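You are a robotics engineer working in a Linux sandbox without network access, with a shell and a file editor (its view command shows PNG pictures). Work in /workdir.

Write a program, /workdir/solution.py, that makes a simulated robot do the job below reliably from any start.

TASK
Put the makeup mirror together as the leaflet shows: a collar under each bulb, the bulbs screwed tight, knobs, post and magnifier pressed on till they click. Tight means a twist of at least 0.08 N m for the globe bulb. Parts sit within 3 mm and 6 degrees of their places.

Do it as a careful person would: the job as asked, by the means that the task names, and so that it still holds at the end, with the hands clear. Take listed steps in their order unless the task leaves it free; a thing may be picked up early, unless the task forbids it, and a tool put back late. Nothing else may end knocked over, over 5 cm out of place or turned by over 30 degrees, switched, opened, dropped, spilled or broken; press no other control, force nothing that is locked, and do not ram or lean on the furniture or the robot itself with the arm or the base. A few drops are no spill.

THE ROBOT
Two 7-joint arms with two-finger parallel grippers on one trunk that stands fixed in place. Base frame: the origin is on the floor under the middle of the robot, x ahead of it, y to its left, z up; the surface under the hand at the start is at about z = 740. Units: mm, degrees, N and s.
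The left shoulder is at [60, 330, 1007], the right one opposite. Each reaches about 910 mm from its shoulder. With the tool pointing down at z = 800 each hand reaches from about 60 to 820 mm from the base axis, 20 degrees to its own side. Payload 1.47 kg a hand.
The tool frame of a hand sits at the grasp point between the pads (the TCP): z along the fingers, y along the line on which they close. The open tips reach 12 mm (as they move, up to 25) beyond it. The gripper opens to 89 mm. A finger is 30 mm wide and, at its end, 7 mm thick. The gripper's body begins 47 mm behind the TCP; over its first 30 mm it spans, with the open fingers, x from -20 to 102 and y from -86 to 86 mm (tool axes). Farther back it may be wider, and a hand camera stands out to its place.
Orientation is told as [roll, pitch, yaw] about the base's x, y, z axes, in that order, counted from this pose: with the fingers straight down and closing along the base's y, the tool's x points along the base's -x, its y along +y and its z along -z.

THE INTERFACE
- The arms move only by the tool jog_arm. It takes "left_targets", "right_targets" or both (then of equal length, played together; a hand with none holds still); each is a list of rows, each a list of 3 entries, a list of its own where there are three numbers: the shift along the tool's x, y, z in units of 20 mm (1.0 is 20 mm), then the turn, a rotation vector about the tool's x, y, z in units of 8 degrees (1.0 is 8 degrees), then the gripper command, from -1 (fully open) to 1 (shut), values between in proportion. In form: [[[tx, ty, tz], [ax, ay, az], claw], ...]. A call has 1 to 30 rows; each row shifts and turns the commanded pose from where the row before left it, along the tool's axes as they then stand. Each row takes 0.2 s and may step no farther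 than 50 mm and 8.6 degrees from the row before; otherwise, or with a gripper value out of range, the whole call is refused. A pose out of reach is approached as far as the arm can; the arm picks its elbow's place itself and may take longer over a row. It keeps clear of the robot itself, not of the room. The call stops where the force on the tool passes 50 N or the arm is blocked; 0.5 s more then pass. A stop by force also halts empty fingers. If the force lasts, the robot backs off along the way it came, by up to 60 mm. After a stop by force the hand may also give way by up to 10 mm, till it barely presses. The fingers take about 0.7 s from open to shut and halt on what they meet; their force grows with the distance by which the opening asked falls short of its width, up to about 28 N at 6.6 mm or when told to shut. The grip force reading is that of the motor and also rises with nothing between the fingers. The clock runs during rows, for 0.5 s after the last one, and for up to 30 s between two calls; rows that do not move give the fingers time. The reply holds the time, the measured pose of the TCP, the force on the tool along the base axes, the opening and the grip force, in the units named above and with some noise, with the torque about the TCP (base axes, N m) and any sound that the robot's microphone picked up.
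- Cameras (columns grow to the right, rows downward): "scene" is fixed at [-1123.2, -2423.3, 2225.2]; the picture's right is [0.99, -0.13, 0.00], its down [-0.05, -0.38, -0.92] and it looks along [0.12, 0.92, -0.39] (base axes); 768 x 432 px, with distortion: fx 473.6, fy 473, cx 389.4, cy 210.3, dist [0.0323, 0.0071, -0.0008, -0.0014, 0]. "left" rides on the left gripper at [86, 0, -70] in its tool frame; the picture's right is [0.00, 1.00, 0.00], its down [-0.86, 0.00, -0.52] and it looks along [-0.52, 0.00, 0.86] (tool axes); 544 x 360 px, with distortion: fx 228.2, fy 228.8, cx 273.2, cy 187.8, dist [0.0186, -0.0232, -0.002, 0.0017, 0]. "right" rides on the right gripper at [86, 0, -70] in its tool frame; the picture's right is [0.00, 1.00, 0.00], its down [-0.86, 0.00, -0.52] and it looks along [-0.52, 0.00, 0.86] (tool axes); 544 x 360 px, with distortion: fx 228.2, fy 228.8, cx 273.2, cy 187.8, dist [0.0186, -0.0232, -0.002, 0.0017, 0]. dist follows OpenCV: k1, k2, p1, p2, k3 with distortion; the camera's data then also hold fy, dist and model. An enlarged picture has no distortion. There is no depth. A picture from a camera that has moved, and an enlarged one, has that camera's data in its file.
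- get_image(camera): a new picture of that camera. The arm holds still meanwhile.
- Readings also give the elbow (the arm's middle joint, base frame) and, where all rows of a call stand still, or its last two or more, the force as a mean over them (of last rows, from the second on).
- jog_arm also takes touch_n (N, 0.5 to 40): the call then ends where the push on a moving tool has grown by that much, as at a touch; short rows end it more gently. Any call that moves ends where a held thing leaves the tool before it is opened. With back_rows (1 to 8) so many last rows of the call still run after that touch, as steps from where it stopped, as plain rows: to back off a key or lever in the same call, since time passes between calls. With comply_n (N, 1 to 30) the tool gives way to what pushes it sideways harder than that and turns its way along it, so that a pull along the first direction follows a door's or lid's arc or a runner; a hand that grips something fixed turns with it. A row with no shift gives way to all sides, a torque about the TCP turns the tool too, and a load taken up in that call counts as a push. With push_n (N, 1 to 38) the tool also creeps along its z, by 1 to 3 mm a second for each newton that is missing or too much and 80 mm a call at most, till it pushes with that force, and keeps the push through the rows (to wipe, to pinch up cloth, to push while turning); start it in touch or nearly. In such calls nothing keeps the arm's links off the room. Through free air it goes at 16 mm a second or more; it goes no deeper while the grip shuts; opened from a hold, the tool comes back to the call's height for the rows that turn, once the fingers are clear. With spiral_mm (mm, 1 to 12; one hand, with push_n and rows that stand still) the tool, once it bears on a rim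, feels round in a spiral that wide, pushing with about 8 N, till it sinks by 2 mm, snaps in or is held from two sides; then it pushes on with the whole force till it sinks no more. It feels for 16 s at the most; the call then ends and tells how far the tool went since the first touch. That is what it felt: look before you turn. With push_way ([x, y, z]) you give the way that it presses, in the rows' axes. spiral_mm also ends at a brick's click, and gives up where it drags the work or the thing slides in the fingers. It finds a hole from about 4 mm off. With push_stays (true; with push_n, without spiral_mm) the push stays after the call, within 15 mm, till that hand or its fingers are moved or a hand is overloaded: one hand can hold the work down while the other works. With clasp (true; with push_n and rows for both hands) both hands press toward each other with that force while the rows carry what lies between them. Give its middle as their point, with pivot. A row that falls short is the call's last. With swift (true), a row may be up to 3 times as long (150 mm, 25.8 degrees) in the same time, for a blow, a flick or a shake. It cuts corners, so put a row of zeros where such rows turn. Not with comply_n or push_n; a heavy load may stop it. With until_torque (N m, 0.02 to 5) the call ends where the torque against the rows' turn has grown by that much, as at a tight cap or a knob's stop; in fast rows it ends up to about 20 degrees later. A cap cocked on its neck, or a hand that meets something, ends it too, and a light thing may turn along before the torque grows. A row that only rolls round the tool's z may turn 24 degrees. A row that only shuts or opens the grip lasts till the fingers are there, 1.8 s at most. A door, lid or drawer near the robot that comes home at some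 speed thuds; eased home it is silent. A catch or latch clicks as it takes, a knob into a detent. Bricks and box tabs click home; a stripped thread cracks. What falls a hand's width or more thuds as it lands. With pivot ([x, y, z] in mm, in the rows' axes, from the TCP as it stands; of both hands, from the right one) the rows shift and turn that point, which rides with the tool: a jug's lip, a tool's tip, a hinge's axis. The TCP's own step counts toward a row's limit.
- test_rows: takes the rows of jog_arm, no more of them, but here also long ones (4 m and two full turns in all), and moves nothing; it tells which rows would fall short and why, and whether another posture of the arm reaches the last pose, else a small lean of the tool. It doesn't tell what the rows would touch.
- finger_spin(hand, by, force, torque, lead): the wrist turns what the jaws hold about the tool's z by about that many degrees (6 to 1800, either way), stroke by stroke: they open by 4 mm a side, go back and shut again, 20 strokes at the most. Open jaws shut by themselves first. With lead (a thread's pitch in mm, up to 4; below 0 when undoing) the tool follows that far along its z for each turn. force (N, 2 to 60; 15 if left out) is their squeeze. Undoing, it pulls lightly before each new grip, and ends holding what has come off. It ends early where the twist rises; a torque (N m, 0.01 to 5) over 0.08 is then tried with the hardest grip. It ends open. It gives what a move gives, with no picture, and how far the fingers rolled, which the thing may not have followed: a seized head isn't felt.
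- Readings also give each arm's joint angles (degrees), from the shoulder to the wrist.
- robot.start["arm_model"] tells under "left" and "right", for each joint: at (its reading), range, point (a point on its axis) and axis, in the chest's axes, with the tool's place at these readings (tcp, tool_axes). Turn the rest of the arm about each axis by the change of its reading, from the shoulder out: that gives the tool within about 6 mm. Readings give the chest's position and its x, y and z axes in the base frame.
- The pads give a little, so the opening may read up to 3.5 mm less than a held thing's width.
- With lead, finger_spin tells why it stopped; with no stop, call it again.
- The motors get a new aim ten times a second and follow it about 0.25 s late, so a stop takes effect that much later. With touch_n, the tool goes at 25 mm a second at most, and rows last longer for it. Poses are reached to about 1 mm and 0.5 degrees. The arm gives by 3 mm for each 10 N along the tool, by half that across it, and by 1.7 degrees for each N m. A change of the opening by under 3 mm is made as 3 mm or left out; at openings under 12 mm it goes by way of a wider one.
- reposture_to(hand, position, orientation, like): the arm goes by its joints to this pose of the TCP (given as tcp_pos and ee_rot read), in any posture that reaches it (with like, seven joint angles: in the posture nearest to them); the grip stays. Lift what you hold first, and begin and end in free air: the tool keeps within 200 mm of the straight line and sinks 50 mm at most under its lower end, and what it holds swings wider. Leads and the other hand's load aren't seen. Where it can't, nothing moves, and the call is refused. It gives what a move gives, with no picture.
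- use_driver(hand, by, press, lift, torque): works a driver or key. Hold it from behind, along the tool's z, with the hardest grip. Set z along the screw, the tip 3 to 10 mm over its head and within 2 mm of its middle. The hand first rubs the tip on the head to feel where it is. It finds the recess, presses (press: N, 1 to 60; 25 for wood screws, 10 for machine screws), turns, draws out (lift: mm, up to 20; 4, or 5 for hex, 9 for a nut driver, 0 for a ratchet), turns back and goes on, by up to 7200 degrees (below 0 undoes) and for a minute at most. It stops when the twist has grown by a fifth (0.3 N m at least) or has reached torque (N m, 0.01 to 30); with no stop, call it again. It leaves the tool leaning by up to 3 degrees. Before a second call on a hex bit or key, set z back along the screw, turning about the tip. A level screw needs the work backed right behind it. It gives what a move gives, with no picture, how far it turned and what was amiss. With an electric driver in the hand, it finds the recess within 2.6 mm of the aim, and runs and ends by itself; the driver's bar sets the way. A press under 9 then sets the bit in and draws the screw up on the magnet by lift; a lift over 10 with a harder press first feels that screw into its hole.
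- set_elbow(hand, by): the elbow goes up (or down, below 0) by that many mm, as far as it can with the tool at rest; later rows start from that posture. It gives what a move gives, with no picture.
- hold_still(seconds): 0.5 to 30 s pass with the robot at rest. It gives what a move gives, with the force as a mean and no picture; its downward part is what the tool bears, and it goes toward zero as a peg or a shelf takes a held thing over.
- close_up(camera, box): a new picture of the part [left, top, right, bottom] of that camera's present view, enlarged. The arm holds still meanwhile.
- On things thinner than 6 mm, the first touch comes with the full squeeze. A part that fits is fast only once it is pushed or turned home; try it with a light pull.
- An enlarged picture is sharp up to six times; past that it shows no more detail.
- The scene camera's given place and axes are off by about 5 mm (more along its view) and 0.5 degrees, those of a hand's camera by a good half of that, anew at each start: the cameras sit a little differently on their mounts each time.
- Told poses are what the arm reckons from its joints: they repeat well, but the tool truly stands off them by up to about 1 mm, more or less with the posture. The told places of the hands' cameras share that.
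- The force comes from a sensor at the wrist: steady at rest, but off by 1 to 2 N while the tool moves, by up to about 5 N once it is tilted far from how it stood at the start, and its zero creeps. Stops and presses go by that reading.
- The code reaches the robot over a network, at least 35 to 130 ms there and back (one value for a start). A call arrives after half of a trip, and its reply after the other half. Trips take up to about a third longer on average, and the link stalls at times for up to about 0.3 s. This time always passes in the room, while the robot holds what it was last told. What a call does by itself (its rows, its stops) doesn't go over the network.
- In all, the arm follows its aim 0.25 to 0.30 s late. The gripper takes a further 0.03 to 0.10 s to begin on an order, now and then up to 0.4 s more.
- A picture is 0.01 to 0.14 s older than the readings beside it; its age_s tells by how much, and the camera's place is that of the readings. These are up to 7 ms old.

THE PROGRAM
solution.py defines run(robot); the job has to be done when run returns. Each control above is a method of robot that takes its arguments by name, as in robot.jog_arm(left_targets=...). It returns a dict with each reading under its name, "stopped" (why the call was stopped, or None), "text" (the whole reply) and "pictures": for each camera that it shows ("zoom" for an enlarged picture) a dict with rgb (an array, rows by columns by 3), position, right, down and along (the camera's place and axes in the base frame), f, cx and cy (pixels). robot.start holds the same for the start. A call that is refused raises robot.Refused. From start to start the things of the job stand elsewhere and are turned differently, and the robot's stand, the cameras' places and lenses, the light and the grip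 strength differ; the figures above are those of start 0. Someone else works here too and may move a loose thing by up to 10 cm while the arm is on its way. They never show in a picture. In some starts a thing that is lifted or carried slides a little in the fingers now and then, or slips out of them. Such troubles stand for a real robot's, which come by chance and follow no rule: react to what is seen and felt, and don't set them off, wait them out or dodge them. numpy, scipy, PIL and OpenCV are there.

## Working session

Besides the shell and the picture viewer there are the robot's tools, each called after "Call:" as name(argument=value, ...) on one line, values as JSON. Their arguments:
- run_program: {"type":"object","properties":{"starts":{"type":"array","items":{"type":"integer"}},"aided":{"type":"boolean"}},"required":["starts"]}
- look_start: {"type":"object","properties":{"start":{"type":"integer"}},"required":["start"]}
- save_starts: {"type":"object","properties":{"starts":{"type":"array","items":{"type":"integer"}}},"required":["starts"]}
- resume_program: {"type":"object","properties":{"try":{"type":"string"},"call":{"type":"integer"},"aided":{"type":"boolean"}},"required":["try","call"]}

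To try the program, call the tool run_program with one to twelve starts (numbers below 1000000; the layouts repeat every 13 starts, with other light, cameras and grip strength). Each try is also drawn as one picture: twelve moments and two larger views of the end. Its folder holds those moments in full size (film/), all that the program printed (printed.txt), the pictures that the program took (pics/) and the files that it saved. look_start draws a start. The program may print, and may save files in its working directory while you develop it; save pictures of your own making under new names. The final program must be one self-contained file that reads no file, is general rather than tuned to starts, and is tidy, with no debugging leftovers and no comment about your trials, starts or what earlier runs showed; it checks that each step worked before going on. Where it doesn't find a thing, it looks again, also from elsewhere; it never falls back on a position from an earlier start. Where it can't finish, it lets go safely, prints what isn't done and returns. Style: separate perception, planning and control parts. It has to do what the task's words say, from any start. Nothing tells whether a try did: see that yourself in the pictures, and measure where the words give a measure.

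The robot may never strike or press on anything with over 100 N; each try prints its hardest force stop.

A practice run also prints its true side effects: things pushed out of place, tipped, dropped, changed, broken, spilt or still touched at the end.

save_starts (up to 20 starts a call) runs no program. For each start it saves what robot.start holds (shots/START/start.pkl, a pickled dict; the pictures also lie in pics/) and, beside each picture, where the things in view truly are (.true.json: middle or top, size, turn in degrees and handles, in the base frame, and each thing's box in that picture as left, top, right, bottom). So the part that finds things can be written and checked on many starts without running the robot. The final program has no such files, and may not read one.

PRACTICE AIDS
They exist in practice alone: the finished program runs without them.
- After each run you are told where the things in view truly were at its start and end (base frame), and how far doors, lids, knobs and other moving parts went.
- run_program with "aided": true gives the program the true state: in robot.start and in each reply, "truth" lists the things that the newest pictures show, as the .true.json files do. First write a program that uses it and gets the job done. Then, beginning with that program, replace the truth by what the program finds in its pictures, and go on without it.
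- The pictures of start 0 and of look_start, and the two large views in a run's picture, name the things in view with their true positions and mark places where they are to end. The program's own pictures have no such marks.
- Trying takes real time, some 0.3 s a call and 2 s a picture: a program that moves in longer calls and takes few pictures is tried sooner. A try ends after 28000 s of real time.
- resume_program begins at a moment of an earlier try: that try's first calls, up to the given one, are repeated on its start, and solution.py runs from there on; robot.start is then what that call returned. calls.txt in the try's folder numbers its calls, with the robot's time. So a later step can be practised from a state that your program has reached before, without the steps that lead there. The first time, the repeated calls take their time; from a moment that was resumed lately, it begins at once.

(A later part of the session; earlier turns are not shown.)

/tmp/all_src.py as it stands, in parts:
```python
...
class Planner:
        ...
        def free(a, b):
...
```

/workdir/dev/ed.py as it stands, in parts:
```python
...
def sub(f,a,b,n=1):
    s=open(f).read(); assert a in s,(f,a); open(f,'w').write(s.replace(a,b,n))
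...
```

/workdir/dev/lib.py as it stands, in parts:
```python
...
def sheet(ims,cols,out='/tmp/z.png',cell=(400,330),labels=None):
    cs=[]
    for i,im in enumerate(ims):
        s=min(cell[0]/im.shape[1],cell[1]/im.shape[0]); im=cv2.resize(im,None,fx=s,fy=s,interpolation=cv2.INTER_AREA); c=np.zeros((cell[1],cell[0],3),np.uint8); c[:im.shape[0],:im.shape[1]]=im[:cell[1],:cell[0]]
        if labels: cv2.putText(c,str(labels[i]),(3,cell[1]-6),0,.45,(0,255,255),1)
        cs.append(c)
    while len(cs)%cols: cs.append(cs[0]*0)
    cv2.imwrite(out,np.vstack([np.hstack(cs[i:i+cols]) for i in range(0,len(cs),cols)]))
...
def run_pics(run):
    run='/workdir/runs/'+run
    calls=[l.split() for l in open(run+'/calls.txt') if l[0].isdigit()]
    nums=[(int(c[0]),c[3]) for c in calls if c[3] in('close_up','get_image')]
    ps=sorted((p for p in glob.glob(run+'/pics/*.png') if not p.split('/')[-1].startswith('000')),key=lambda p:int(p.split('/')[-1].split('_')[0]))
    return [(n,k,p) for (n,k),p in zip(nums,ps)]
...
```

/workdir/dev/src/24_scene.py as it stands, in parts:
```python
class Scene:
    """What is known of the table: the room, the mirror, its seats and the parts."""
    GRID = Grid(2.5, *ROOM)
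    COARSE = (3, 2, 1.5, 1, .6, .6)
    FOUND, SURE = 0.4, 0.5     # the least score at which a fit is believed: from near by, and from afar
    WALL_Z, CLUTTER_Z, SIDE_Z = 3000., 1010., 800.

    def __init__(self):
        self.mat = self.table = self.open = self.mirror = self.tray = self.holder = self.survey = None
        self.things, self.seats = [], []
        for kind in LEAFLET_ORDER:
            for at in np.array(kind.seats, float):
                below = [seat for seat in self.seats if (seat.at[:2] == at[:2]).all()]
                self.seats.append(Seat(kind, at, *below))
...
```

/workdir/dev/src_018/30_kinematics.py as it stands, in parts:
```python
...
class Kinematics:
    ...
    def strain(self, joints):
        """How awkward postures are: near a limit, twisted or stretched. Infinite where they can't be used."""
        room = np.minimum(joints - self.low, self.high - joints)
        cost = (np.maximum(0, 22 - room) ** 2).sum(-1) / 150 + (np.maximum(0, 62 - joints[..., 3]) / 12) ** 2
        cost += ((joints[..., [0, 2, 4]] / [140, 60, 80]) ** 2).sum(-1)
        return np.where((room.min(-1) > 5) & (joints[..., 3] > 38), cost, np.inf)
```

```bash
cd /workdir; cp -r dev/src dev/src_020; cat > /tmp/e3.py <<'EOF'
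exec(open('/workdir/dev/ed.py').read())
sub('30_kinematics.py', "near a limit, twisted or stretched. Infinite", "near a limit, stretched, twisted or folded. Infinite")
sub('30_kinematics.py', "        cost += ((joints[..., [0, 2, 4]] / [140, 60, 80]) ** 2).sum(-1)\n",
 "        cost += ((joints[..., [0, 2, 4]] / [140, 60, 80]) ** 2).sum(-1)\n        cost += (np.maximum(0, joints[..., 3] - joints[..., 5] - 175) / 15) ** 2\n")
sub('24_scene.py', '''    """What is known of the table: the room, the mirror, its seats and the parts."""
''', '''    """What is known of the table: the room, the mirror, its seats and the parts.

    Till the room is mapped, only the air right in front of the robot counts as free.
    """
''')
EOF
python3 /tmp/e3.py; python3 dev/build.py final; (timeout 560 python3 /tmp/t8.py 39 40 41 43 44 45 55 > /tmp/a.txt 2>&1 &) ; timeout 560 python3 /tmp/t8.py 46 47 48 49 50 51 > /tmp/b.txt 2>&1; sleep 5; cat /tmp/a.txt /tmp/b.txt | cut -c1-260
```

```text
2105 lines
undefined set() unused {'SHAFT'}
unused methods []
long []
```

```bash
cd /workdir; export OMP_NUM_THREADS=1 OPENBLAS_NUM_THREADS=1; python3 -u /tmp/t8.py 39 40 41 43 44 45 55 > /tmp/a.txt 2>&1 & python3 -u /tmp/t8.py 46 47 48 49 50 51 > /tmp/b.txt 2>&1; wait; cat /tmp/a.txt /tmp/b.txt | cut -c1-260
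```

```text
== 39 0
col r3.4[p-30 x-9 d1] | r1.8 | r0.5 | r0.3 | r1.1 | r1.4
kno r0.0P0 | r0.3P0
pos r0.0P0
mag r0.0P0
bul l1.1S60/30 | l0.8S120/10 | r2.1S165/20 | l4.2[p60 x0 d11]S165/0 | r5.3[p40 x-5 d7]S165/0 | l10.0[p110 x-5 d4]>70>r2.1S165/0
40 s
== 40 1
col r0.2 | r1.4 | r0.2 | r0.3 | r2.6 | r2.0
kno r0.6P0 | 
pos r0.1P0
mag r0.1P0
bul l0.0S165/0 | l1.8S165/0 | l2.2S165/0 | l2.7S165/0 | l3.0S165/0 | l7.8[p-60 x5 d4]S165/10
43 s
== 41 2
col r1.6 | r3.0[p-30 x-9 d2] | r0.6 | r2.0 | r1.7 | r2.8
kno r0.0P0 | r0.0P0
pos r0.7P0
mag r0.0P0
bul l2.2S120/20 | l3.8[p50 x0 d11]S120/20 | ~2~2l4.4[p40 x0 d11]S165/0 | l4.1[p60 x-5 d11]S165/0~2 | l5.6[p60 x-5 d11]S165/0 | l6.1[p100 x0 d11]>70>l2.2S165/0
42 s
== 43 4
col r3.3[p-30 x-9 d2] | r0.9 | r2.0 | r0.2 | r0.7 | r0.4
kno r0.0P0 | r0.0P0
pos r14.0[p-180s-90 x0 d6]>90>l6.9[p30 x-6 d0]P0
mag r0.0P0
bul l0.7S90/20 | l1.9S120/20 | l3.7[p50 x0 d11]S165/0 | l5.7[p80 x0 d7]>70>l2.1S165/0 | l7.4[p90 x0 d4]>70>l2.2S165/0 | l7.7[p-60 x5 d4]S165/0
53 s
== 44 5
col r1.4 | r0.5 | r0.2 | r0.3 | r0.6 | r0.7
kno r0.0P0 | r0.4P0
pos r0.0P0
mag r0.3P0
bul l0.2S120/20 | l2.2S165/10 | l4.0[p40 x0 d11]S165/0 | l5.4[p80 x0 d11]>70>l2.2S165/0 | l6.2[p60 x-5 d4]S165/0 | l7.5[p110 x0 d11]>70>r2.1S165/0
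48 s
== 45 6
col r3.6[p-30 x-9 d2] | r1.6 | r2.0 | r0.2 | r0.6 | r1.4
kno r0.0P0 | r1.5P0
pos r0.7P0
mag r0.4P0
bul l3.6[p40 x0 d11]S90/30 | l4.3[p50 x0 d7]S120/20 | l5.5[p80 x0 d11]>70>l2.1S165/0 | l5.7[p80 x0 d7]>70>r2.2S165/0 | l5.7[p50 x-5 d4]S165/0 | l9.3[p70s-20 x-5 d7]>70>r2.1S165/0
44 s
== 55 3
col r2.0 | r0.2 | r0.3 | r0.3 | r0.3 | r1.0
kno r0.0P0 | r0.0P0
pos r0.0P0
mag r0.2P0
bul l0.2S120/20 | r2.2S165/20 | l5.6[p80 x0 d11]>70>r2.2S165/0 | l5.6[p80 x0 d11]>70>l2.1S165/0 | l5.8[p60 x-5 d4]S165/0 | l5.7[p80 x0 d11]>70>r2.1S165/0
55 s
== 46 7
col r1.0 | r2.0 | l3.5[p-30 x-9 d1] | r0.9 | r0.3 | r1.8
kno r0.0P0 | r0.0P0
pos r0.3P0
mag r0.1P0
bul l0.2S165/10 | l5.5[p-60 x5 d11]S165/0 | l6.0[p80 x0 d11]>70>l2.2S165/0 | l5.1[p60 x0 d4]S165/0 | l6.2[p90 x0 d7]>70>l2.1S165/0 | l8.2[p80 x0 d7]>70>l2.1S165/0
49 s
== 47 8
col r2.5 | r0.2 | r0.6 | r0.4 | r1.0 | r1.3
kno r0.0P0 | r0.0P0
pos r0.0P0
mag r0.5P0
bul l0.6S90/19 | l3.5[p50 x0 d11]S120/1 | ~2l5.4[p40 x-5 d4]S165/1 | l7.5[p90 x0 d4]>70>l2.2S165/1 | l7.6[p110 x5 d11]>70>r2.5S165/1 | l8.6[p90s20 x5 d11]>70>r2.2S165/1
47 s
== 48 9
col r2.5 | r0.4 | r0.2 | r0.5 | r0.8 | 
kno r0.0P0 | r0.0P0
pos r9.9[p30 x-12 d2]>0>r0.0P0
mag r0.0P0
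bul l3.5[p50 x0 d11]S90/30 | r4.0[p50 x0 d11]S165/0 | l5.7[p80 x0 d7]>70>r2.1S120/0 | l7.4[p80 x-5 d4]>70>r2.1S165/0 | l9.6[p100 x5 d7]>70>l2.2S165/0 | l10.3[p110s20 x5 d7]>70>r2.2S165/0
56 s
== 49 10
col l2.9 | r1.0 | l2.8 | r1.0 | r3.5[p-30 x-9 d2] | r2.5
kno r0.0P0 | r3.7[p30 x9 d2]P0
pos r0.8P0
mag r0.1P0
bul l1.0S90/30 | l3.7[p50 x0 d11]S120/10 | l4.3[p50 x-5 d11]S165/20 | l4.5[p50 x0 d11]S165/0 | l5.4[p80 x0 d11]>70>l2.1S165/0 | l9.5[p70s-35 x-5 d4]>70>l2.1S165/0
44 s
== 50 11
col l2.1 | r0.2 | r1.1 | r0.3 | r1.0 | r1.5
kno r0.0P0 | r0.1P0
pos r15.2[p30 x-12 d1]>0>l0.1P0
mag r0.1P0
bul l0.0S165/0 | l2.4S165/0 | l4.0[p60 x5 d11]S165/0 | l4.6[p40 x-5 d4]S165/0 | l6.2[p90 x-5 d11]>70>r2.2S165/0 | l3.5[p40 x0 d11]S165/0
59 s
== 51 12
col r0.2 | r0.2 | r0.2 | r1.4 | r1.6 | r1.7
kno r0.0P0 | r1.5P0
pos r0.0P0
mag r0.0P0
bul l1.2S165/1 | r3.7[p50 x0 d11]S165/1 | l5.5[p80 x0 d11]>70>r2.2S165/1 | l4.7[p60 x-5 d7]S165/1 | l7.4[p100 x0 d11]>70>l2.3S165/1 | l7.5[p90 x0 d4]>70>l2.2S165/1
48 s
```

```bash
cd /workdir; grep -cE "DBG|note\(|pickle" solution.py; md5sum solution.py; cp solution.py dev/final_021.py
```

```text
0
164fe6efcde049f7696a1ff2470c6b21  solution.py
```

Call:
run_program(starts=[2600,2601,2602,2603,2604,2605,2606])

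```text
start 2600: the program ran to its end; ended at 1591 s after 1011 calls; force stops 0; side effects: none; picture: runs/021_start2600/film.png
truly, at the start (base frame, mm): makeup mirror middle [681.0, -81.0, 769.0], turned -98.0 degrees; bulb collar middle [635.0, -285.0, 755.0], turned -98.0 degrees; bulb collar middle [609.0, -453.0, 755.0], turned 5.0 degrees; bulb collar middle [702.0, -295.0, 755.0], turned -98.0 degrees; bulb collar middle [678.0, -418.0, 755.0], turned -138.0 degrees; bulb collar middle [769.0, -304.0, 755.0], turned -98.0 degrees; bulb collar middle [773.0, -389.0, 755.0], turned 114.0 degrees; globe bulb middle [651.0, 310.0, 769.0], turned 122.0 degrees; globe bulb middle [726.0, 160.0, 784.0], turned -98.0 degrees; globe bulb middle [800.0, 149.0, 784.0], turned -98.0 degrees; globe bulb middle [511.0, 225.0, 757.0], turned 180.0 degrees; globe bulb middle [596.0, 314.0, 769.0], turned -47.0 degrees; globe bulb middle [868.0, 221.0, 769.0], turned 144.0 degrees; control knob middle [506.0, -400.0, 757.0], turned -89.0 degrees; control knob middle [742.0, -479.0, 757.0], turned -31.0 degrees; magnifier post middle [563.0, -277.0, 770.0], turned -98.0 degrees
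truly, at the end (base frame, mm): makeup mirror middle [681.0, -82.0, 769.0], turned -98.0 degrees; bulb collar middle [745.0, -212.0, 781.0], turned 38.0 degrees; bulb collar middle [664.0, -201.0, 781.0], turned 37.0 degrees; bulb collar middle [583.0, -189.0, 781.0], turned 128.0 degrees; globe bulb middle [664.0, -200.0, 806.0], turned -156.0 degrees; globe bulb middle [779.0, 26.0, 806.0], turned -158.0 degrees; globe bulb middle [698.0, 37.0, 806.0], turned -113.0 degrees; globe bulb middle [745.0, -212.0, 806.0], turned -8.0 degrees; globe bulb middle [617.0, 49.0, 806.0], turned 115.0 degrees; globe bulb middle [583.0, -189.0, 806.0], turned -49.0 degrees; magnifier middle [586.0, -68.0, 802.0], turned 108.0 degrees
The mirror is put together.

start 2601: the program ran to its end; ended at 1548 s after 918 calls; force stops 0; side effects: none; picture: runs/021_start2601/film.png
truly, at the start (base frame, mm): makeup mirror middle [537.0, 32.0, 768.0], turned 166.0 degrees; bulb collar middle [593.0, -172.0, 755.0], turned 14.0 degrees; bulb collar middle [591.0, -229.0, 755.0], turned -163.0 degrees; bulb collar middle [683.0, -198.0, 755.0], turned -88.0 degrees; bulb collar middle [686.0, -266.0, 755.0], turned -88.0 degrees; bulb collar middle [751.0, -195.0, 755.0], turned -88.0 degrees; bulb collar middle [768.0, -237.0, 755.0], turned 116.0 degrees; globe bulb middle [445.0, 248.0, 760.0], turned 1.0 degrees; globe bulb middle [626.0, 254.0, 784.0], turned -88.0 degrees; globe bulb middle [701.0, 256.0, 784.0], turned -88.0 degrees; globe bulb middle [363.0, 358.0, 760.0], turned -82.0 degrees; globe bulb middle [551.0, 448.0, 757.0], turned 138.0 degrees; globe bulb middle [648.0, 375.0, 769.0], turned -55.0 degrees; control knob middle [536.0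, -346.0, 757.0], turned 99.0 degrees; control knob middle [715.0, -453.0, 748.0], turned 1.0 degrees; magnifier post middle [543.0, -205.0, 770.0], turned -88.0 degrees
truly, at the end (base frame, mm): makeup mirror middle [539.0, 32.0, 768.0], turned 165.0 degrees; bulb collar middle [402.0, -15.0, 779.0], turned -152.0 degrees; bulb collar middle [423.0, 64.0, 779.0], turned 92.0 degrees; bulb collar middle [444.0, 143.0, 779.0], turned -154.0 degrees; globe bulb middle [422.0, 64.0, 803.0], turned -15.0 degrees; globe bulb middle [654.0, 1.0, 806.0], turned -103.0 degrees; globe bulb middle [676.0, 80.0, 807.0], turned 107.0 degrees; globe bulb middle [401.0, -16.0, 803.0], turned 154.0 degrees; globe bulb middle [633.0, -78.0, 806.0], turned 84.0 degrees; globe bulb middle [444.0, 143.0, 804.0], turned 67.0 degrees; control knob middle [505.0, 147.0, 782.0], turned 62.0 degrees; magnifier middle [563.0, 125.0, 801.0], turned 165.0 degrees
The mirror is put together.

start 2602: the program ran to its end; ended at 1773 s after 1106 calls; force stops 0; side effects: none; picture: runs/021_start2602/film.png
truly, at the start (base frame, mm): makeup mirror middle [658.0, 0.0, 769.0], turned -87.0 degrees; bulb collar middle [626.0, -213.0, 755.0], turned -170.0 degrees; bulb collar middle [714.0, -464.0, 746.0], turned -115.0 degrees; bulb collar middle [710.0, -169.0, 755.0], turned -85.0 degrees; bulb collar middle [836.0, -434.0, 746.0], turned -57.0 degrees; bulb collar middle [788.0, -202.0, 755.0], turned -87.0 degrees; bulb collar middle [792.0, -269.0, 755.0], turned -87.0 degrees; globe bulb middle [489.0, 202.0, 769.0], turned 79.0 degrees; globe bulb middle [508.0, 383.0, 769.0], turned 146.0 degrees; globe bulb middle [767.0, 396.0, 769.0], turned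 132.0 degrees; globe bulb middle [446.0, 118.0, 757.0], turned -123.0 degrees; globe bulb middle [519.0, 313.0, 769.0], turned 9.0 degrees; globe bulb middle [589.0, 388.0, 769.0], turned 28.0 degrees; control knob middle [636.0, -467.0, 748.0], turned -161.0 degrees; control knob middle [720.0, -330.0, 757.0], turned 59.0 degrees; magnifier post middle [581.0, -215.0, 770.0], turned -87.0 degrees
truly, at the end (base frame, mm): makeup mirror middle [658.0, 1.0, 769.0], turned -87.0 degrees; bulb collar middle [571.0, 117.0, 781.0], turned 18.0 degrees; bulb collar middle [653.0, 121.0, 781.0], turned -57.0 degrees; globe bulb middle [735.0, 125.0, 806.0], turned 96.0 degrees; globe bulb middle [571.0, 117.0, 806.0], turned 103.0 degrees; globe bulb middle [664.0, -119.0, 806.0], turned 178.0 degrees; globe bulb middle [746.0, -115.0, 806.0], turned 145.0 degrees; globe bulb middle [582.0, -123.0, 806.0], turned 175.0 degrees; globe bulb middle [653.0, 121.0, 806.0], turned 102.0 degrees; magnifier middle [562.0, -4.0, 802.0], turned -104.0 degrees
bulb: it is not where it was seen
bulb: there is no free way
The mirror is put together.

start 2603: the program ran to its end; ended at 1632 s after 1010 calls; force stops 0; side effects: none; picture: runs/021_start2603/film.png
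truly, at the start (base frame, mm): makeup mirror middle [613.0, -63.0, 769.0], turned -90.0 degrees; bulb collar middle [594.0, -237.0, 755.0], turned -174.0 degrees; bulb collar middle [599.0, -324.0, 755.0], turned 84.0 degrees; bulb collar middle [664.0, -271.0, 755.0], turned -90.0 degrees; bulb collar middle [746.0, -392.0, 755.0], turned 59.0 degrees; bulb collar middle [732.0, -271.0, 755.0], turned -90.0 degrees; bulb collar middle [670.0, -355.0, 755.0], turned -90.0 degrees; globe bulb middle [473.0, 303.0, 769.0], turned 33.0 degrees; globe bulb middle [615.0, 351.0, 760.0], turned 10.0 degrees; globe bulb middle [757.0, 280.0, 766.0], turned 41.0 degrees; globe bulb middle [338.0, 112.0, 757.0], turned -13.0 degrees; globe bulb middle [622.0, 257.0, 784.0], turned -90.0 degrees; globe bulb middle [690.0, 315.0, 769.0], turned 49.0 degrees; control knob middle [492.0, -447.0, 757.0], turned 166.0 degrees; control knob middle [715.0, -502.0, 748.0], turned -60.0 degrees; magnifier post middle [524.0, -273.0, 770.0], turned -90.0 degrees
truly, at the end (base frame, mm): makeup mirror middle [614.0, -63.0, 769.0], turned -90.0 degrees; bulb collar middle [532.0, -183.0, 781.0], turned -75.0 degrees; globe bulb middle [532.0, -183.0, 806.0], turned 160.0 degrees; globe bulb middle [614.0, -183.0, 806.0], turned -34.0 degrees; globe bulb middle [532.0, 57.0, 806.0], turned 78.0 degrees; globe bulb middle [696.0, -183.0, 806.0], turned 174.0 degrees; globe bulb middle [696.0, 57.0, 806.0], turned 10.0 degrees; globe bulb middle [614.0, 57.0, 806.0], turned -153.0 degrees; control knob middle [512.0, -125.0, 783.0], turned 151.0 degrees; magnifier middle [518.0, -63.0, 802.0], turned 22.0 degrees
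The mirror is put together.

start 2604: the program ran to its end; ended at 1753 s after 1045 calls; force stops 0; side effects: none; picture: runs/021_start2604/film.png
truly, at the start (base frame, mm): makeup mirror middle [668.0, -15.0, 769.0], turned -95.0 degrees; bulb collar middle [632.0, -220.0, 755.0], turned -95.0 degrees; bulb collar middle [599.0, -337.0, 755.0], turned 156.0 degrees; bulb collar middle [692.0, -194.0, 755.0], turned 155.0 degrees; bulb collar middle [671.0, -402.0, 755.0], turned -130.0 degrees; bulb collar middle [750.0, -248.0, 755.0], turned -150.0 degrees; bulb collar middle [751.0, -398.0, 755.0], turned -19.0 degrees; globe bulb middle [567.0, 253.0, 769.0], turned -90.0 degrees; globe bulb middle [606.0, 367.0, 769.0], turned -157.0 degrees; globe bulb middle [776.0, 221.0, 784.0], turned -31.0 degrees; globe bulb middle [500.0, 190.0, 760.0], turned -109.0 degrees; globe bulb middle [708.0, 303.0, 784.0], turned -95.0 degrees; globe bulb middle [766.0, 368.0, 769.0], turned 53.0 degrees; control knob middle [532.0, -458.0, 748.0], turned 169.0 degrees; control knob middle [723.0, -326.0, 757.0], turned 170.0 degrees; magnifier post middle [584.0, -246.0, 758.0], turned -50.0 degrees
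truly, at the end (base frame, mm): makeup mirror middle [669.0, -14.0, 769.0], turned -95.0 degrees; bulb collar middle [740.0, -141.0, 781.0], turned -98.0 degrees; bulb collar middle [598.0, 112.0, 781.0], turned 125.0 degrees; bulb collar middle [679.0, 105.0, 781.0], turned 12.0 degrees; globe bulb middle [576.0, -126.0, 806.0], turned 49.0 degrees; globe bulb middle [598.0, 113.0, 806.0], turned 50.0 degrees; globe bulb middle [739.0, -141.0, 806.0], turned -47.0 degrees; globe bulb middle [658.0, -134.0, 806.0], turned 105.0 degrees; globe bulb middle [761.0, 98.0, 806.0], turned 174.0 degrees; globe bulb middle [680.0, 105.0, 806.0], turned 124.0 degrees; magnifier middle [573.0, -6.0, 802.0], turned 155.0 degrees
The mirror is put together.

start 2605: the program ran to its end; ended at 1604 s after 963 calls; force stops 0; side effects: none; picture: runs/021_start2605/film.png
truly, at the start (base frame, mm): makeup mirror middle [584.0, -46.0, 768.0], turned -9.0 degrees; bulb collar middle [605.0, -255.0, 755.0], turned -94.0 degrees; bulb collar middle [532.0, -402.0, 755.0], turned -85.0 degrees; bulb collar middle [654.0, -233.0, 755.0], turned -25.0 degrees; bulb collar middle [702.0, -304.0, 755.0], turned -145.0 degrees; bulb collar middle [740.0, -264.0, 755.0], turned -94.0 degrees; bulb collar middle [760.0, -333.0, 755.0], turned 169.0 degrees; globe bulb middle [586.0, 200.0, 784.0], turned -94.0 degrees; globe bulb middle [535.0, 336.0, 769.0], turned 10.0 degrees; globe bulb middle [803.0, 255.0, 766.0], turned -36.0 degrees; globe bulb middle [510.0, 212.0, 769.0], turned 68.0 degrees; globe bulb middle [625.0, 338.0, 769.0], turned -42.0 degrees; globe bulb middle [753.0, 388.0, 757.0], turned 101.0 degrees; control knob middle [457.0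, -390.0, 757.0], turned -143.0 degrees; control knob middle [720.0, -402.0, 757.0], turned 67.0 degrees; magnifier post middle [533.0, -252.0, 770.0], turned -94.0 degrees
truly, at the end (base frame, mm): makeup mirror middle [585.0, -46.0, 768.0], turned -9.0 degrees; bulb collar middle [466.0, -27.0, 779.0], turned 35.0 degrees; bulb collar middle [454.0, -108.0, 779.0], turned -138.0 degrees; globe bulb middle [716.0, 17.0, 806.0], turned -49.0 degrees; globe bulb middle [466.0, -27.0, 804.0], turned 4.0 degrees; globe bulb middle [453.0, -108.0, 804.0], turned -145.0 degrees; globe bulb middle [690.0, -145.0, 806.0], turned 78.0 degrees; globe bulb middle [479.0, 54.0, 804.0], turned -48.0 degrees; globe bulb middle [703.0, -64.0, 806.0], turned -156.0 degrees; magnifier middle [570.0, -140.0, 801.0], turned 72.0 degrees
The mirror is put together.

start 2606: the program ran to its end; ended at 1579 s after 1014 calls; force stops 0; side effects: none; picture: runs/021_start2606/film.png
truly, at the start (base frame, mm): makeup mirror middle [688.0, -35.0, 769.0], turned -92.0 degrees; bulb collar middle [657.0, -237.0, 755.0], turned 86.0 degrees; bulb collar middle [622.0, -416.0, 755.0], turned -161.0 degrees; bulb collar middle [731.0, -244.0, 755.0], turned -92.0 degrees; bulb collar middle [734.0, -485.0, 746.0], turned 58.0 degrees; bulb collar middle [772.0, -247.0, 755.0], turned 71.0 degrees; bulb collar middle [737.0, -376.0, 755.0], turned -25.0 degrees; globe bulb middle [540.0, 299.0, 769.0], turned 86.0 degrees; globe bulb middle [827.0, 331.0, 769.0], turned -72.0 degrees; globe bulb middle [864.0, 291.0, 769.0], turned 7.0 degrees; globe bulb middle [451.0, 222.0, 760.0], turned -10.0 degrees; globe bulb middle [746.0, 395.0, 757.0], turned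 134.0 degrees; globe bulb middle [590.0, 367.0, 761.0], turned 14.0 degrees; control knob middle [596.0, -360.0, 757.0], turned -85.0 degrees; control knob middle [795.0, -462.0, 748.0], turned 9.0 degrees; magnifier post middle [591.0, -241.0, 770.0], turned -92.0 degrees
truly, at the end (base frame, mm): makeup mirror middle [688.0, -36.0, 769.0], turned -92.0 degrees; bulb collar middle [601.0, -152.0, 781.0], turned 131.0 degrees; globe bulb middle [765.0, -159.0, 806.0], turned 107.0 degrees; globe bulb middle [683.0, -156.0, 806.0], turned 96.0 degrees; globe bulb middle [601.0, -152.0, 806.0], turned 49.0 degrees; globe bulb middle [775.0, 81.0, 806.0], turned 53.0 degrees; globe bulb middle [693.0, 84.0, 806.0], turned -19.0 degrees; globe bulb middle [611.0, 88.0, 806.0], turned -124.0 degrees; control knob middle [583.0, -93.0, 783.0], turned -124.0 degrees; magnifier middle [592.0, -32.0, 802.0], turned -12.0 degrees
The mirror is put together.
```

```bash
cd /workdir; md5sum solution.py dev/final_021.py; ls runs | tail -9; ls runs/021_start2602; cat runs/021_start2602/printed.txt; head -5 runs/021_start2602/calls.txt | cut -c1-300; grep -c . runs/021_start2602/calls.txt; grep -n get_image runs/021_start2602/calls.txt | cut -c1-80 | awk 'NR%12==1'; grep -ciE "snap|heard" runs/021_start26*/calls.txt; ls runs/021_start2602/film
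```

```text
164fe6efcde049f7696a1ff2470c6b21  solution.py
164fe6efcde049f7696a1ff2470c6b21  dev/final_021.py
020_start98
020_start99
021_start2600
021_start2601
021_start2602
021_start2603
021_start2604
021_start2605
021_start2606
calls.txt
film
film.png
pics
printed.txt
solution.py
bulb: it is not where it was seen
bulb: there is no free way
The mirror is put together.
1 3.9 s reposture_to
2 5.0 s reposture_to
3 6.0 s hold_still
4 10.4 s reposture_to
5 11.4 s hold_still
1106
6:6 11.6 s get_image
576:576 892.6 s get_image
617:617 952.0 s get_image
runs/021_start2600/calls.txt:0
runs/021_start2601/calls.txt:0
runs/021_start2602/calls.txt:0
runs/021_start2603/calls.txt:0
runs/021_start2604/calls.txt:0
runs/021_start2605/calls.txt:0
runs/021_start2606/calls.txt:0
00_0s.png
01_47s.png
02_113s.png
03_180s.png
04_285s.png
05_438s.png
06_606s.png
07_837s.png
08_1030s.png
09_1275s.png
10_1492s.png
11_1773s.png
```

View /workdir/runs/021_start2602/film.png

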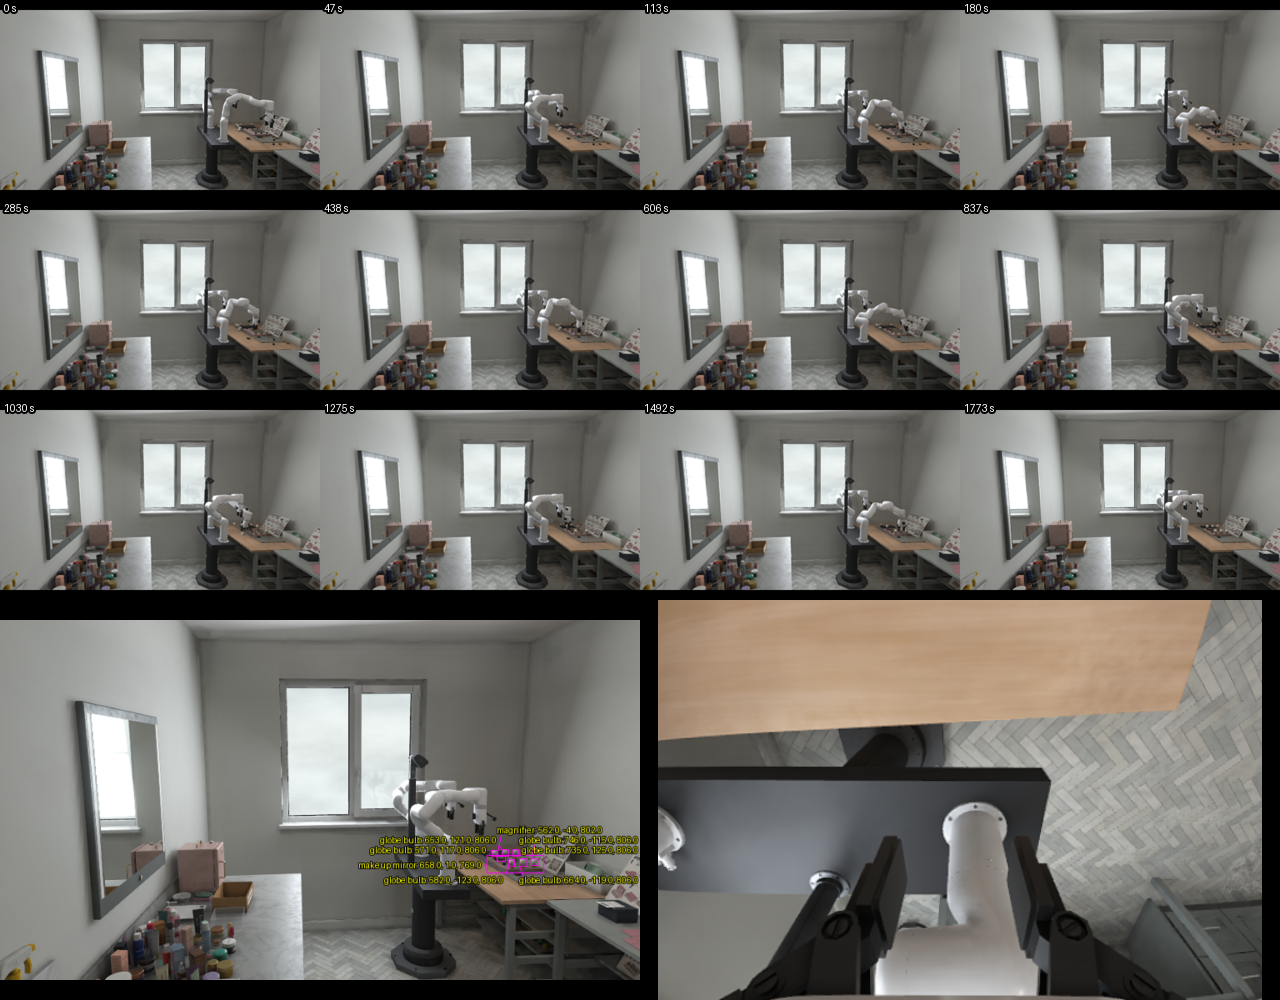

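```bash
cd /workdir; sed -n '555,640p' runs/021_start2602/calls.txt | awk '{printf "%s:%s ", $1, substr($4,1,4)}'; echo; grep get_image runs/021_start2602/calls.txt | awk '{printf "%s ", $1}'; echo; cat dev/pic.py; cat > /tmp/v1.py <<'EOF'
exec(open('/workdir/dev/lib.py').read())
ps=[x for x in run_pics('021_start2602') if 545<=x[0]<=680 and x[1]=='close_up']
g=[x for x in run_pics('021_start2602') if x[1]=='get_image']
ps=ps[:9]+[g[11],g[23],g[35]]
sheet([cv2.imread(p)[::-1,::-1].copy() for _,_,p in ps],4,cell=(330,220),labels=[n for n,_,_ in ps])
EOF
python3 /tmp/v1.py
```

```text
555:jog_ 556:clos 557:repo 558:repo 559:repo 560:repo 561:hold 562:jog_ 563:clos 564:jog_ 565:clos 566:jog_ 567:jog_ 568:repo 569:repo 570:repo 571:repo 572:hold 573:repo 574:hold 575:jog_ 576:get_ 577:repo 578:hold 579:get_ 580:repo 581:hold 582:get_ 583:repo 584:hold 585:get_ 586:repo 587:hold 588:get_ 589:repo 590:hold 591:get_ 592:repo 593:hold 594:repo 595:hold 596:jog_ 597:get_ 598:repo 599:hold 600:get_ 601:repo 602:hold 603:get_ 604:repo 605:hold 606:get_ 607:repo 608:hold 609:get_ 610:repo 611:hold 612:get_ 613:repo 614:hold 615:repo 616:hold 617:get_ 618:repo 619:hold 620:get_ 621:repo 622:hold 623:get_ 624:repo 625:hold 626:get_ 627:repo 628:hold 629:get_ 630:repo 631:hold 632:get_ 633:repo 634:hold 635:repo 636:hold 637:get_ 638:repo 639:hold 640:get_ 
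6 11 14 17 20 23 28 33 36 39 43 46 576 579 582 585 588 591 597 600 603 606 609 612 617 620 623 626 629 632 637 640 643 646 649 652 
# usage: pic.py run call call ...   -> sheet of the pictures taken at those calls (ranges a-b allowed)
import sys,glob,cv2,numpy as np
run='/workdir/runs/'+sys.argv[1]
calls=[l.split() for l in open(run+'/calls.txt') if l[0].isdigit()]
nums=[int(c[0]) for c in calls if c[3] in('close_up','get_image')]
pics=sorted((p for p in glob.glob(run+'/pics/*.png') if not p.split('/')[-1].startswith('000')),key=lambda p:int(p.split('/')[-1].split('_')[0]))
want=[]
for a in sys.argv[2:]:
    lo,_,hi=a.partition('-'); want+=range(int(lo),int(hi or lo)+1)
print(len(nums),len(pics))
sel=[(n,p) for n,p in zip(nums,pics) if n in want]
cs=[]
for n,p in sel:
    im=cv2.resize(cv2.imread(p),(408,270),interpolation=cv2.INTER_AREA)[::-1,::-1].copy(); cv2.putText(im,f'{n} {p.split("/")[-1]}',(3,264),0,.45,(0,255,255),1); cs.append(im)
cols=min(3,len(cs))
while len(cs)%cols: cs.append(cs[0]*0)
cv2.imwrite('/tmp/z.png',np.vstack([np.hstack(cs[i:i+cols]) for i in range(0,len(cs),cols)]))
```

View /tmp/z.png

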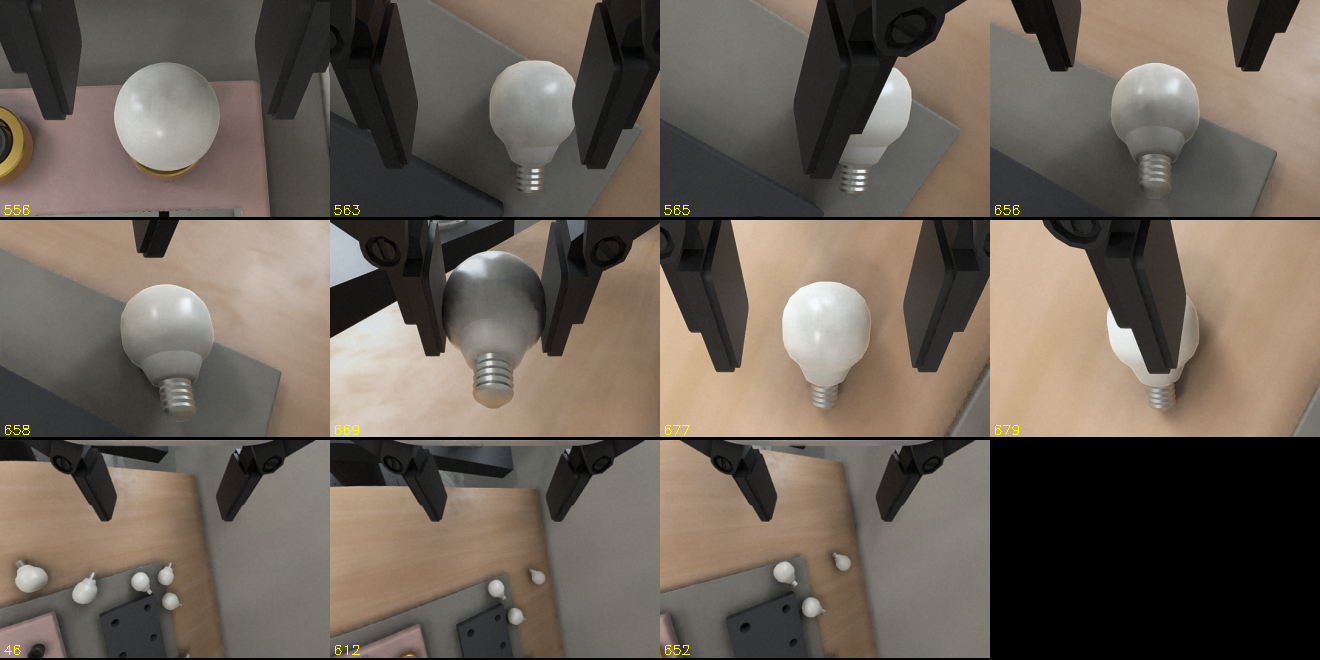

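Call:
run_program(starts=[2607,2608,2609,2610,2611,2612])

```text
start 2607: the program ran to its end; ended at 1506 s after 932 calls; force stops 0; side effects: none; picture: runs/022_start2607/film.png
truly, at the start (base frame, mm): makeup mirror middle [566.0, 106.0, 768.0], turned -6.0 degrees; bulb collar middle [623.0, -185.0, 755.0], turned -93.0 degrees; bulb collar middle [637.0, -226.0, 755.0], turned -79.0 degrees; bulb collar middle [691.0, -189.0, 755.0], turned -93.0 degrees; bulb collar middle [710.0, -258.0, 755.0], turned -95.0 degrees; bulb collar middle [735.0, -191.0, 755.0], turned -43.0 degrees; bulb collar middle [772.0, -335.0, 755.0], turned 81.0 degrees; globe bulb middle [602.0, 270.0, 784.0], turned -93.0 degrees; globe bulb middle [619.0, 402.0, 769.0], turned -5.0 degrees; globe bulb middle [843.0, 353.0, 766.0], turned 22.0 degrees; globe bulb middle [493.0, 423.0, 757.0], turned 12.0 degrees; globe bulb middle [737.0, 420.0, 760.0], turned 135.0 degrees; globe bulb middle [694.0, 401.0, 769.0], turned -140.0 degrees; control knob middle [482.0, -322.0, 757.0], turned -78.0 degrees; control knob middle [687.0, -443.0, 748.0], turned 146.0 degrees; magnifier post middle [551.0, -182.0, 770.0], turned -93.0 degrees
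truly, at the end (base frame, mm): makeup mirror middle [567.0, 107.0, 768.0], turned -6.0 degrees; bulb collar middle [447.0, 120.0, 779.0], turned 161.0 degrees; bulb collar middle [438.0, 39.0, 779.0], turned 45.0 degrees; bulb collar middle [456.0, 201.0, 779.0], turned -145.0 degrees; globe bulb middle [677.0, 12.0, 806.0], turned -154.0 degrees; globe bulb middle [695.0, 175.0, 806.0], turned 162.0 degrees; globe bulb middle [456.0, 202.0, 803.0], turned 93.0 degrees; globe bulb middle [686.0, 94.0, 806.0], turned -177.0 degrees; globe bulb middle [447.0, 120.0, 803.0], turned -70.0 degrees; globe bulb middle [438.0, 39.0, 803.0], turned -146.0 degrees; magnifier middle [556.0, 12.0, 801.0], turned 132.0 degrees
The mirror is put together.

start 2608: the program ran to its end; ended at 1712 s after 1052 calls; force stops 0; side effects: none; picture: runs/022_start2608/film.png
truly, at the start (base frame, mm): makeup mirror middle [646.0, -90.0, 769.0], turned -93.0 degrees; bulb collar middle [608.0, -267.0, 755.0], turned 123.0 degrees; bulb collar middle [585.0, -382.0, 755.0], turned 77.0 degrees; bulb collar middle [685.0, -301.0, 755.0], turned -93.0 degrees; bulb collar middle [674.0, -522.0, 746.0], turned 56.0 degrees; bulb collar middle [753.0, -305.0, 755.0], turned -93.0 degrees; bulb collar middle [681.0, -344.0, 755.0], turned -176.0 degrees; globe bulb middle [467.0, 28.0, 760.0], turned -71.0 degrees; globe bulb middle [669.0, 154.0, 784.0], turned -93.0 degrees; globe bulb middle [791.0, 164.0, 771.0], turned -21.0 degrees; globe bulb middle [542.0, 290.0, 769.0], turned 131.0 degrees; globe bulb middle [795.0, 252.0, 769.0], turned -153.0 degrees; globe bulb middle [704.0, 292.0, 769.0], turned 161.0 degrees; control knob middle [618.0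, -523.0, 748.0], turned 63.0 degrees; control knob middle [718.0, -405.0, 757.0], turned -115.0 degrees; magnifier post middle [545.0, -295.0, 770.0], turned -93.0 degrees
truly, at the end (base frame, mm): makeup mirror middle [647.0, -90.0, 769.0], turned -93.0 degrees; bulb collar middle [641.0, -210.0, 781.0], turned -48.0 degrees; bulb collar middle [559.0, -206.0, 781.0], turned 130.0 degrees; bulb collar middle [722.0, -215.0, 781.0], turned 61.0 degrees; globe bulb middle [653.0, 30.0, 806.0], turned 151.0 degrees; globe bulb middle [735.0, 25.0, 806.0], turned 124.0 degrees; globe bulb middle [571.0, 34.0, 806.0], turned -171.0 degrees; globe bulb middle [722.0, -214.0, 806.0], turned -168.0 degrees; globe bulb middle [559.0, -206.0, 806.0], turned 52.0 degrees; globe bulb middle [641.0, -210.0, 806.0], turned 177.0 degrees; magnifier middle [551.0, -85.0, 802.0], turned 49.0 degrees
The mirror is put together.

start 2609: the program ran to its end; ended at 1832 s after 1130 calls; force stops 0; side effects: none; picture: runs/022_start2609/film.png
truly, at the start (base frame, mm): makeup mirror middle [648.0, -112.0, 769.0], turned -96.0 degrees; bulb collar middle [609.0, -317.0, 755.0], turned -96.0 degrees; bulb collar middle [630.0, -387.0, 755.0], turned 70.0 degrees; bulb collar middle [678.0, -328.0, 755.0], turned -10.0 degrees; bulb collar middle [662.0, -557.0, 746.0], turned 100.0 degrees; bulb collar middle [744.0, -332.0, 755.0], turned -96.0 degrees; bulb collar middle [744.0, -431.0, 755.0], turned 102.0 degrees; globe bulb middle [412.0, 90.0, 760.0], turned 14.0 degrees; globe bulb middle [828.0, 199.0, 769.0], turned 31.0 degrees; globe bulb middle [803.0, 62.0, 769.0], turned -64.0 degrees; globe bulb middle [471.0, 6.0, 760.0],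 turned 19.0 degrees; globe bulb middle [766.0, 251.0, 769.0], turned -42.0 degrees; globe bulb middle [715.0, 287.0, 760.0], turned 7.0 degrees; control knob middle [578.0, -470.0, 757.0], turned 101.0 degrees; control knob middle [691.0, -410.0, 757.0], turned 80.0 degrees; magnifier post middle [533.0, -271.0, 758.0], turned -3.0 degrees
truly, at the end (base frame, mm): makeup mirror middle [646.0, -110.0, 769.0], turned -96.0 degrees; bulb collar middle [715.0, -238.0, 781.0], turned 39.0 degrees; bulb collar middle [552.0, -222.0, 781.0], turned 28.0 degrees; globe bulb middle [657.0, 9.0, 806.0], turned 42.0 degrees; globe bulb middle [634.0, -230.0, 806.0], turned -56.0 degrees; globe bulb middle [552.0, -222.0, 806.0], turned 11.0 degrees; globe bulb middle [739.0, 1.0, 806.0], turned -149.0 degrees; globe bulb middle [576.0, 17.0, 806.0], turned -34.0 degrees; globe bulb middle [716.0, -238.0, 806.0], turned -151.0 degrees; control knob middle [538.0, -162.0, 783.0], turned 24.0 degrees; magnifier post middle [550.0, -101.0, 782.0], turned -114.0 degrees; magnifier middle [550.0, -101.0, 802.0], turned -135.0 degrees
collar: it is not where it was seen
The mirror is put together.

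start 2610: the program ran to its end; ended at 1723 s after 1025 calls; force stops 0; side effects: none; picture: runs/022_start2610/film.png
truly, at the start (base frame, mm): makeup mirror middle [671.0, 116.0, 769.0], turned -84.0 degrees; bulb collar middle [677.0, -93.0, 755.0], turned -84.0 degrees; bulb collar middle [625.0, -328.0, 746.0], turned 178.0 degrees; bulb collar middle [725.0, -94.0, 755.0], turned -179.0 degrees; bulb collar middle [801.0, -176.0, 755.0], turned 7.0 degrees; bulb collar middle [792.0, -74.0, 755.0], turned -3.0 degrees; bulb collar middle [765.0, -248.0, 755.0], turned 18.0 degrees; globe bulb middle [487.0, 447.0, 769.0], turned -23.0 degrees; globe bulb middle [779.0, 394.0, 768.0], turned -111.0 degrees; globe bulb middle [616.0, 590.0, 757.0], turned -5.0 degrees; globe bulb middle [463.0, 295.0, 760.0], turned 30.0 degrees; globe bulb middle [627.0, 495.0, 769.0], turned -16.0 degrees; globe bulb middle [564.0, 553.0, 757.0], turned 89.0 degrees; control knob middle [682.0, -266.0, 757.0], turned 6.0 degrees; control knob middle [853.0, -132.0, 757.0], turned -100.0 degrees; magnifier post middle [606.0, -103.0, 770.0], turned -84.0 degrees
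truly, at the end (base frame, mm): makeup mirror middle [670.0, 115.0, 769.0], turned -84.0 degrees; bulb collar middle [765.0, 4.0, 781.0], turned -114.0 degrees; bulb collar middle [683.0, -4.0, 781.0], turned -150.0 degrees; bulb collar middle [576.0, 226.0, 781.0], turned -3.0 degrees; globe bulb middle [739.0, 243.0, 806.0], turned -180.0 degrees; globe bulb middle [576.0, 225.0, 806.0], turned -34.0 degrees; globe bulb middle [602.0, -13.0, 806.0], turned -146.0 degrees; globe bulb middle [765.0, 4.0, 806.0], turned 150.0 degrees; globe bulb middle [683.0, -5.0, 806.0], turned -169.0 degrees; globe bulb middle [658.0, 234.0, 806.0], turned -54.0 degrees; control knob middle [562.0, 165.0, 783.0], turned -43.0 degrees; magnifier middle [575.0, 104.0, 802.0], turned 146.0 degrees
The mirror is put together.

start 2611: the program ran to its end; ended at 1669 s after 966 calls; force stops 0; side effects: none; picture: runs/022_start2611/film.png
truly, at the start (base frame, mm): makeup mirror middle [563.0, 51.0, 769.0], turned -103.0 degrees; bulb collar middle [614.0, -208.0, 755.0], turned -91.0 degrees; bulb collar middle [565.0, -464.0, 746.0], turned 47.0 degrees; bulb collar middle [682.0, -208.0, 755.0], turned -91.0 degrees; bulb collar middle [777.0, -314.0, 755.0], turned -82.0 degrees; bulb collar middle [750.0, -209.0, 755.0], turned -91.0 degrees; bulb collar middle [687.0, -253.0, 755.0], turned 3.0 degrees; globe bulb middle [473.0, 294.0, 769.0], turned 108.0 degrees; globe bulb middle [645.0, 245.0, 784.0], turned -91.0 degrees; globe bulb middle [738.0, 309.0, 799.0], turned 60.0 degrees; globe bulb middle [493.0, 347.0, 769.0], turned -33.0 degrees; globe bulb middle [679.0, 446.0, 757.0], turned -26.0 degrees; globe bulb middle [646.0,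 414.0, 760.0], turned -51.0 degrees; control knob middle [535.0, -280.0, 757.0], turned 152.0 degrees; control knob middle [715.0, -386.0, 757.0], turned 131.0 degrees; magnifier post middle [554.0, -174.0, 758.0], turned 32.0 degrees
truly, at the end (base frame, mm): makeup mirror middle [564.0, 53.0, 769.0], turned -104.0 degrees; bulb collar middle [457.0, -44.0, 781.0], turned 113.0 degrees; bulb collar middle [513.0, 189.0, 781.0], turned 60.0 degrees; globe bulb middle [513.0, 189.0, 806.0], turned -64.0 degrees; globe bulb middle [672.0, 150.0, 806.0], turned 44.0 degrees; globe bulb middle [616.0, -83.0, 806.0], turned -45.0 degrees; globe bulb middle [456.0, -44.0, 806.0], turned -20.0 degrees; globe bulb middle [593.0, 169.0, 806.0], turned 109.0 degrees; globe bulb middle [536.0, -64.0, 806.0], turned 132.0 degrees; control knob middle [480.0, 137.0, 783.0], turned -149.0 degrees; control knob middle [451.0, 17.0, 783.0], turned 131.0 degrees; magnifier middle [471.0, 75.0, 802.0], turned -32.0 degrees
The mirror is put together.

start 2612: the program ran to its end; ended at 1658 s after 1032 calls; force stops 0; side effects: none; picture: runs/022_start2612/film.png
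truly, at the start (base frame, mm): makeup mirror middle [564.0, -179.0, 768.0], turned 171.0 degrees; bulb collar middle [597.0, -406.0, 755.0], turned -100.0 degrees; bulb collar middle [585.0, -473.0, 755.0], turned -100.0 degrees; bulb collar middle [649.0, -379.0, 755.0], turned 70.0 degrees; bulb collar middle [682.0, -667.0, 746.0], turned -51.0 degrees; bulb collar middle [731.0, -429.0, 755.0], turned -100.0 degrees; bulb collar middle [734.0, -586.0, 755.0], turned -174.0 degrees; globe bulb middle [550.0, 144.0, 769.0], turned -24.0 degrees; globe bulb middle [831.0, -16.0, 769.0], turned -83.0 degrees; globe bulb middle [775.0, 23.0, 784.0], turned -100.0 degrees; globe bulb middle [621.0, 176.0, 769.0], turned -122.0 degrees; globe bulb middle [835.0, 113.0, 766.0], turned 112.0 degrees; globe bulb middle [744.0, 159.0, 769.0], turned 20.0 degrees; control knob middle [561.0, -511.0, 757.0], turned 180.0 degrees; control knob middle [752.0, -495.0, 757.0], turned 4.0 degrees; magnifier post middle [525.0, -395.0, 770.0], turned -100.0 degrees
truly, at the end (base frame, mm): makeup mirror middle [566.0, -178.0, 768.0], turned 171.0 degrees; bulb collar middle [461.0, -77.0, 779.0], turned 131.0 degrees; bulb collar middle [434.0, -239.0, 779.0], turned -146.0 degrees; bulb collar middle [448.0, -157.0, 779.0], turned -128.0 degrees; globe bulb middle [671.0, -278.0, 806.0], turned -49.0 degrees; globe bulb middle [684.0, -197.0, 806.0], turned -137.0 degrees; globe bulb middle [697.0, -116.0, 806.0], turned -70.0 degrees; globe bulb middle [447.0, -158.0, 803.0], turned 78.0 degrees; globe bulb middle [434.0, -239.0, 803.0], turned 33.0 degrees; globe bulb middle [461.0, -77.0, 803.0], turned 41.0 degrees; magnifier middle [581.0, -83.0, 801.0], turned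 31.0 degrees
The mirror is put together.
```

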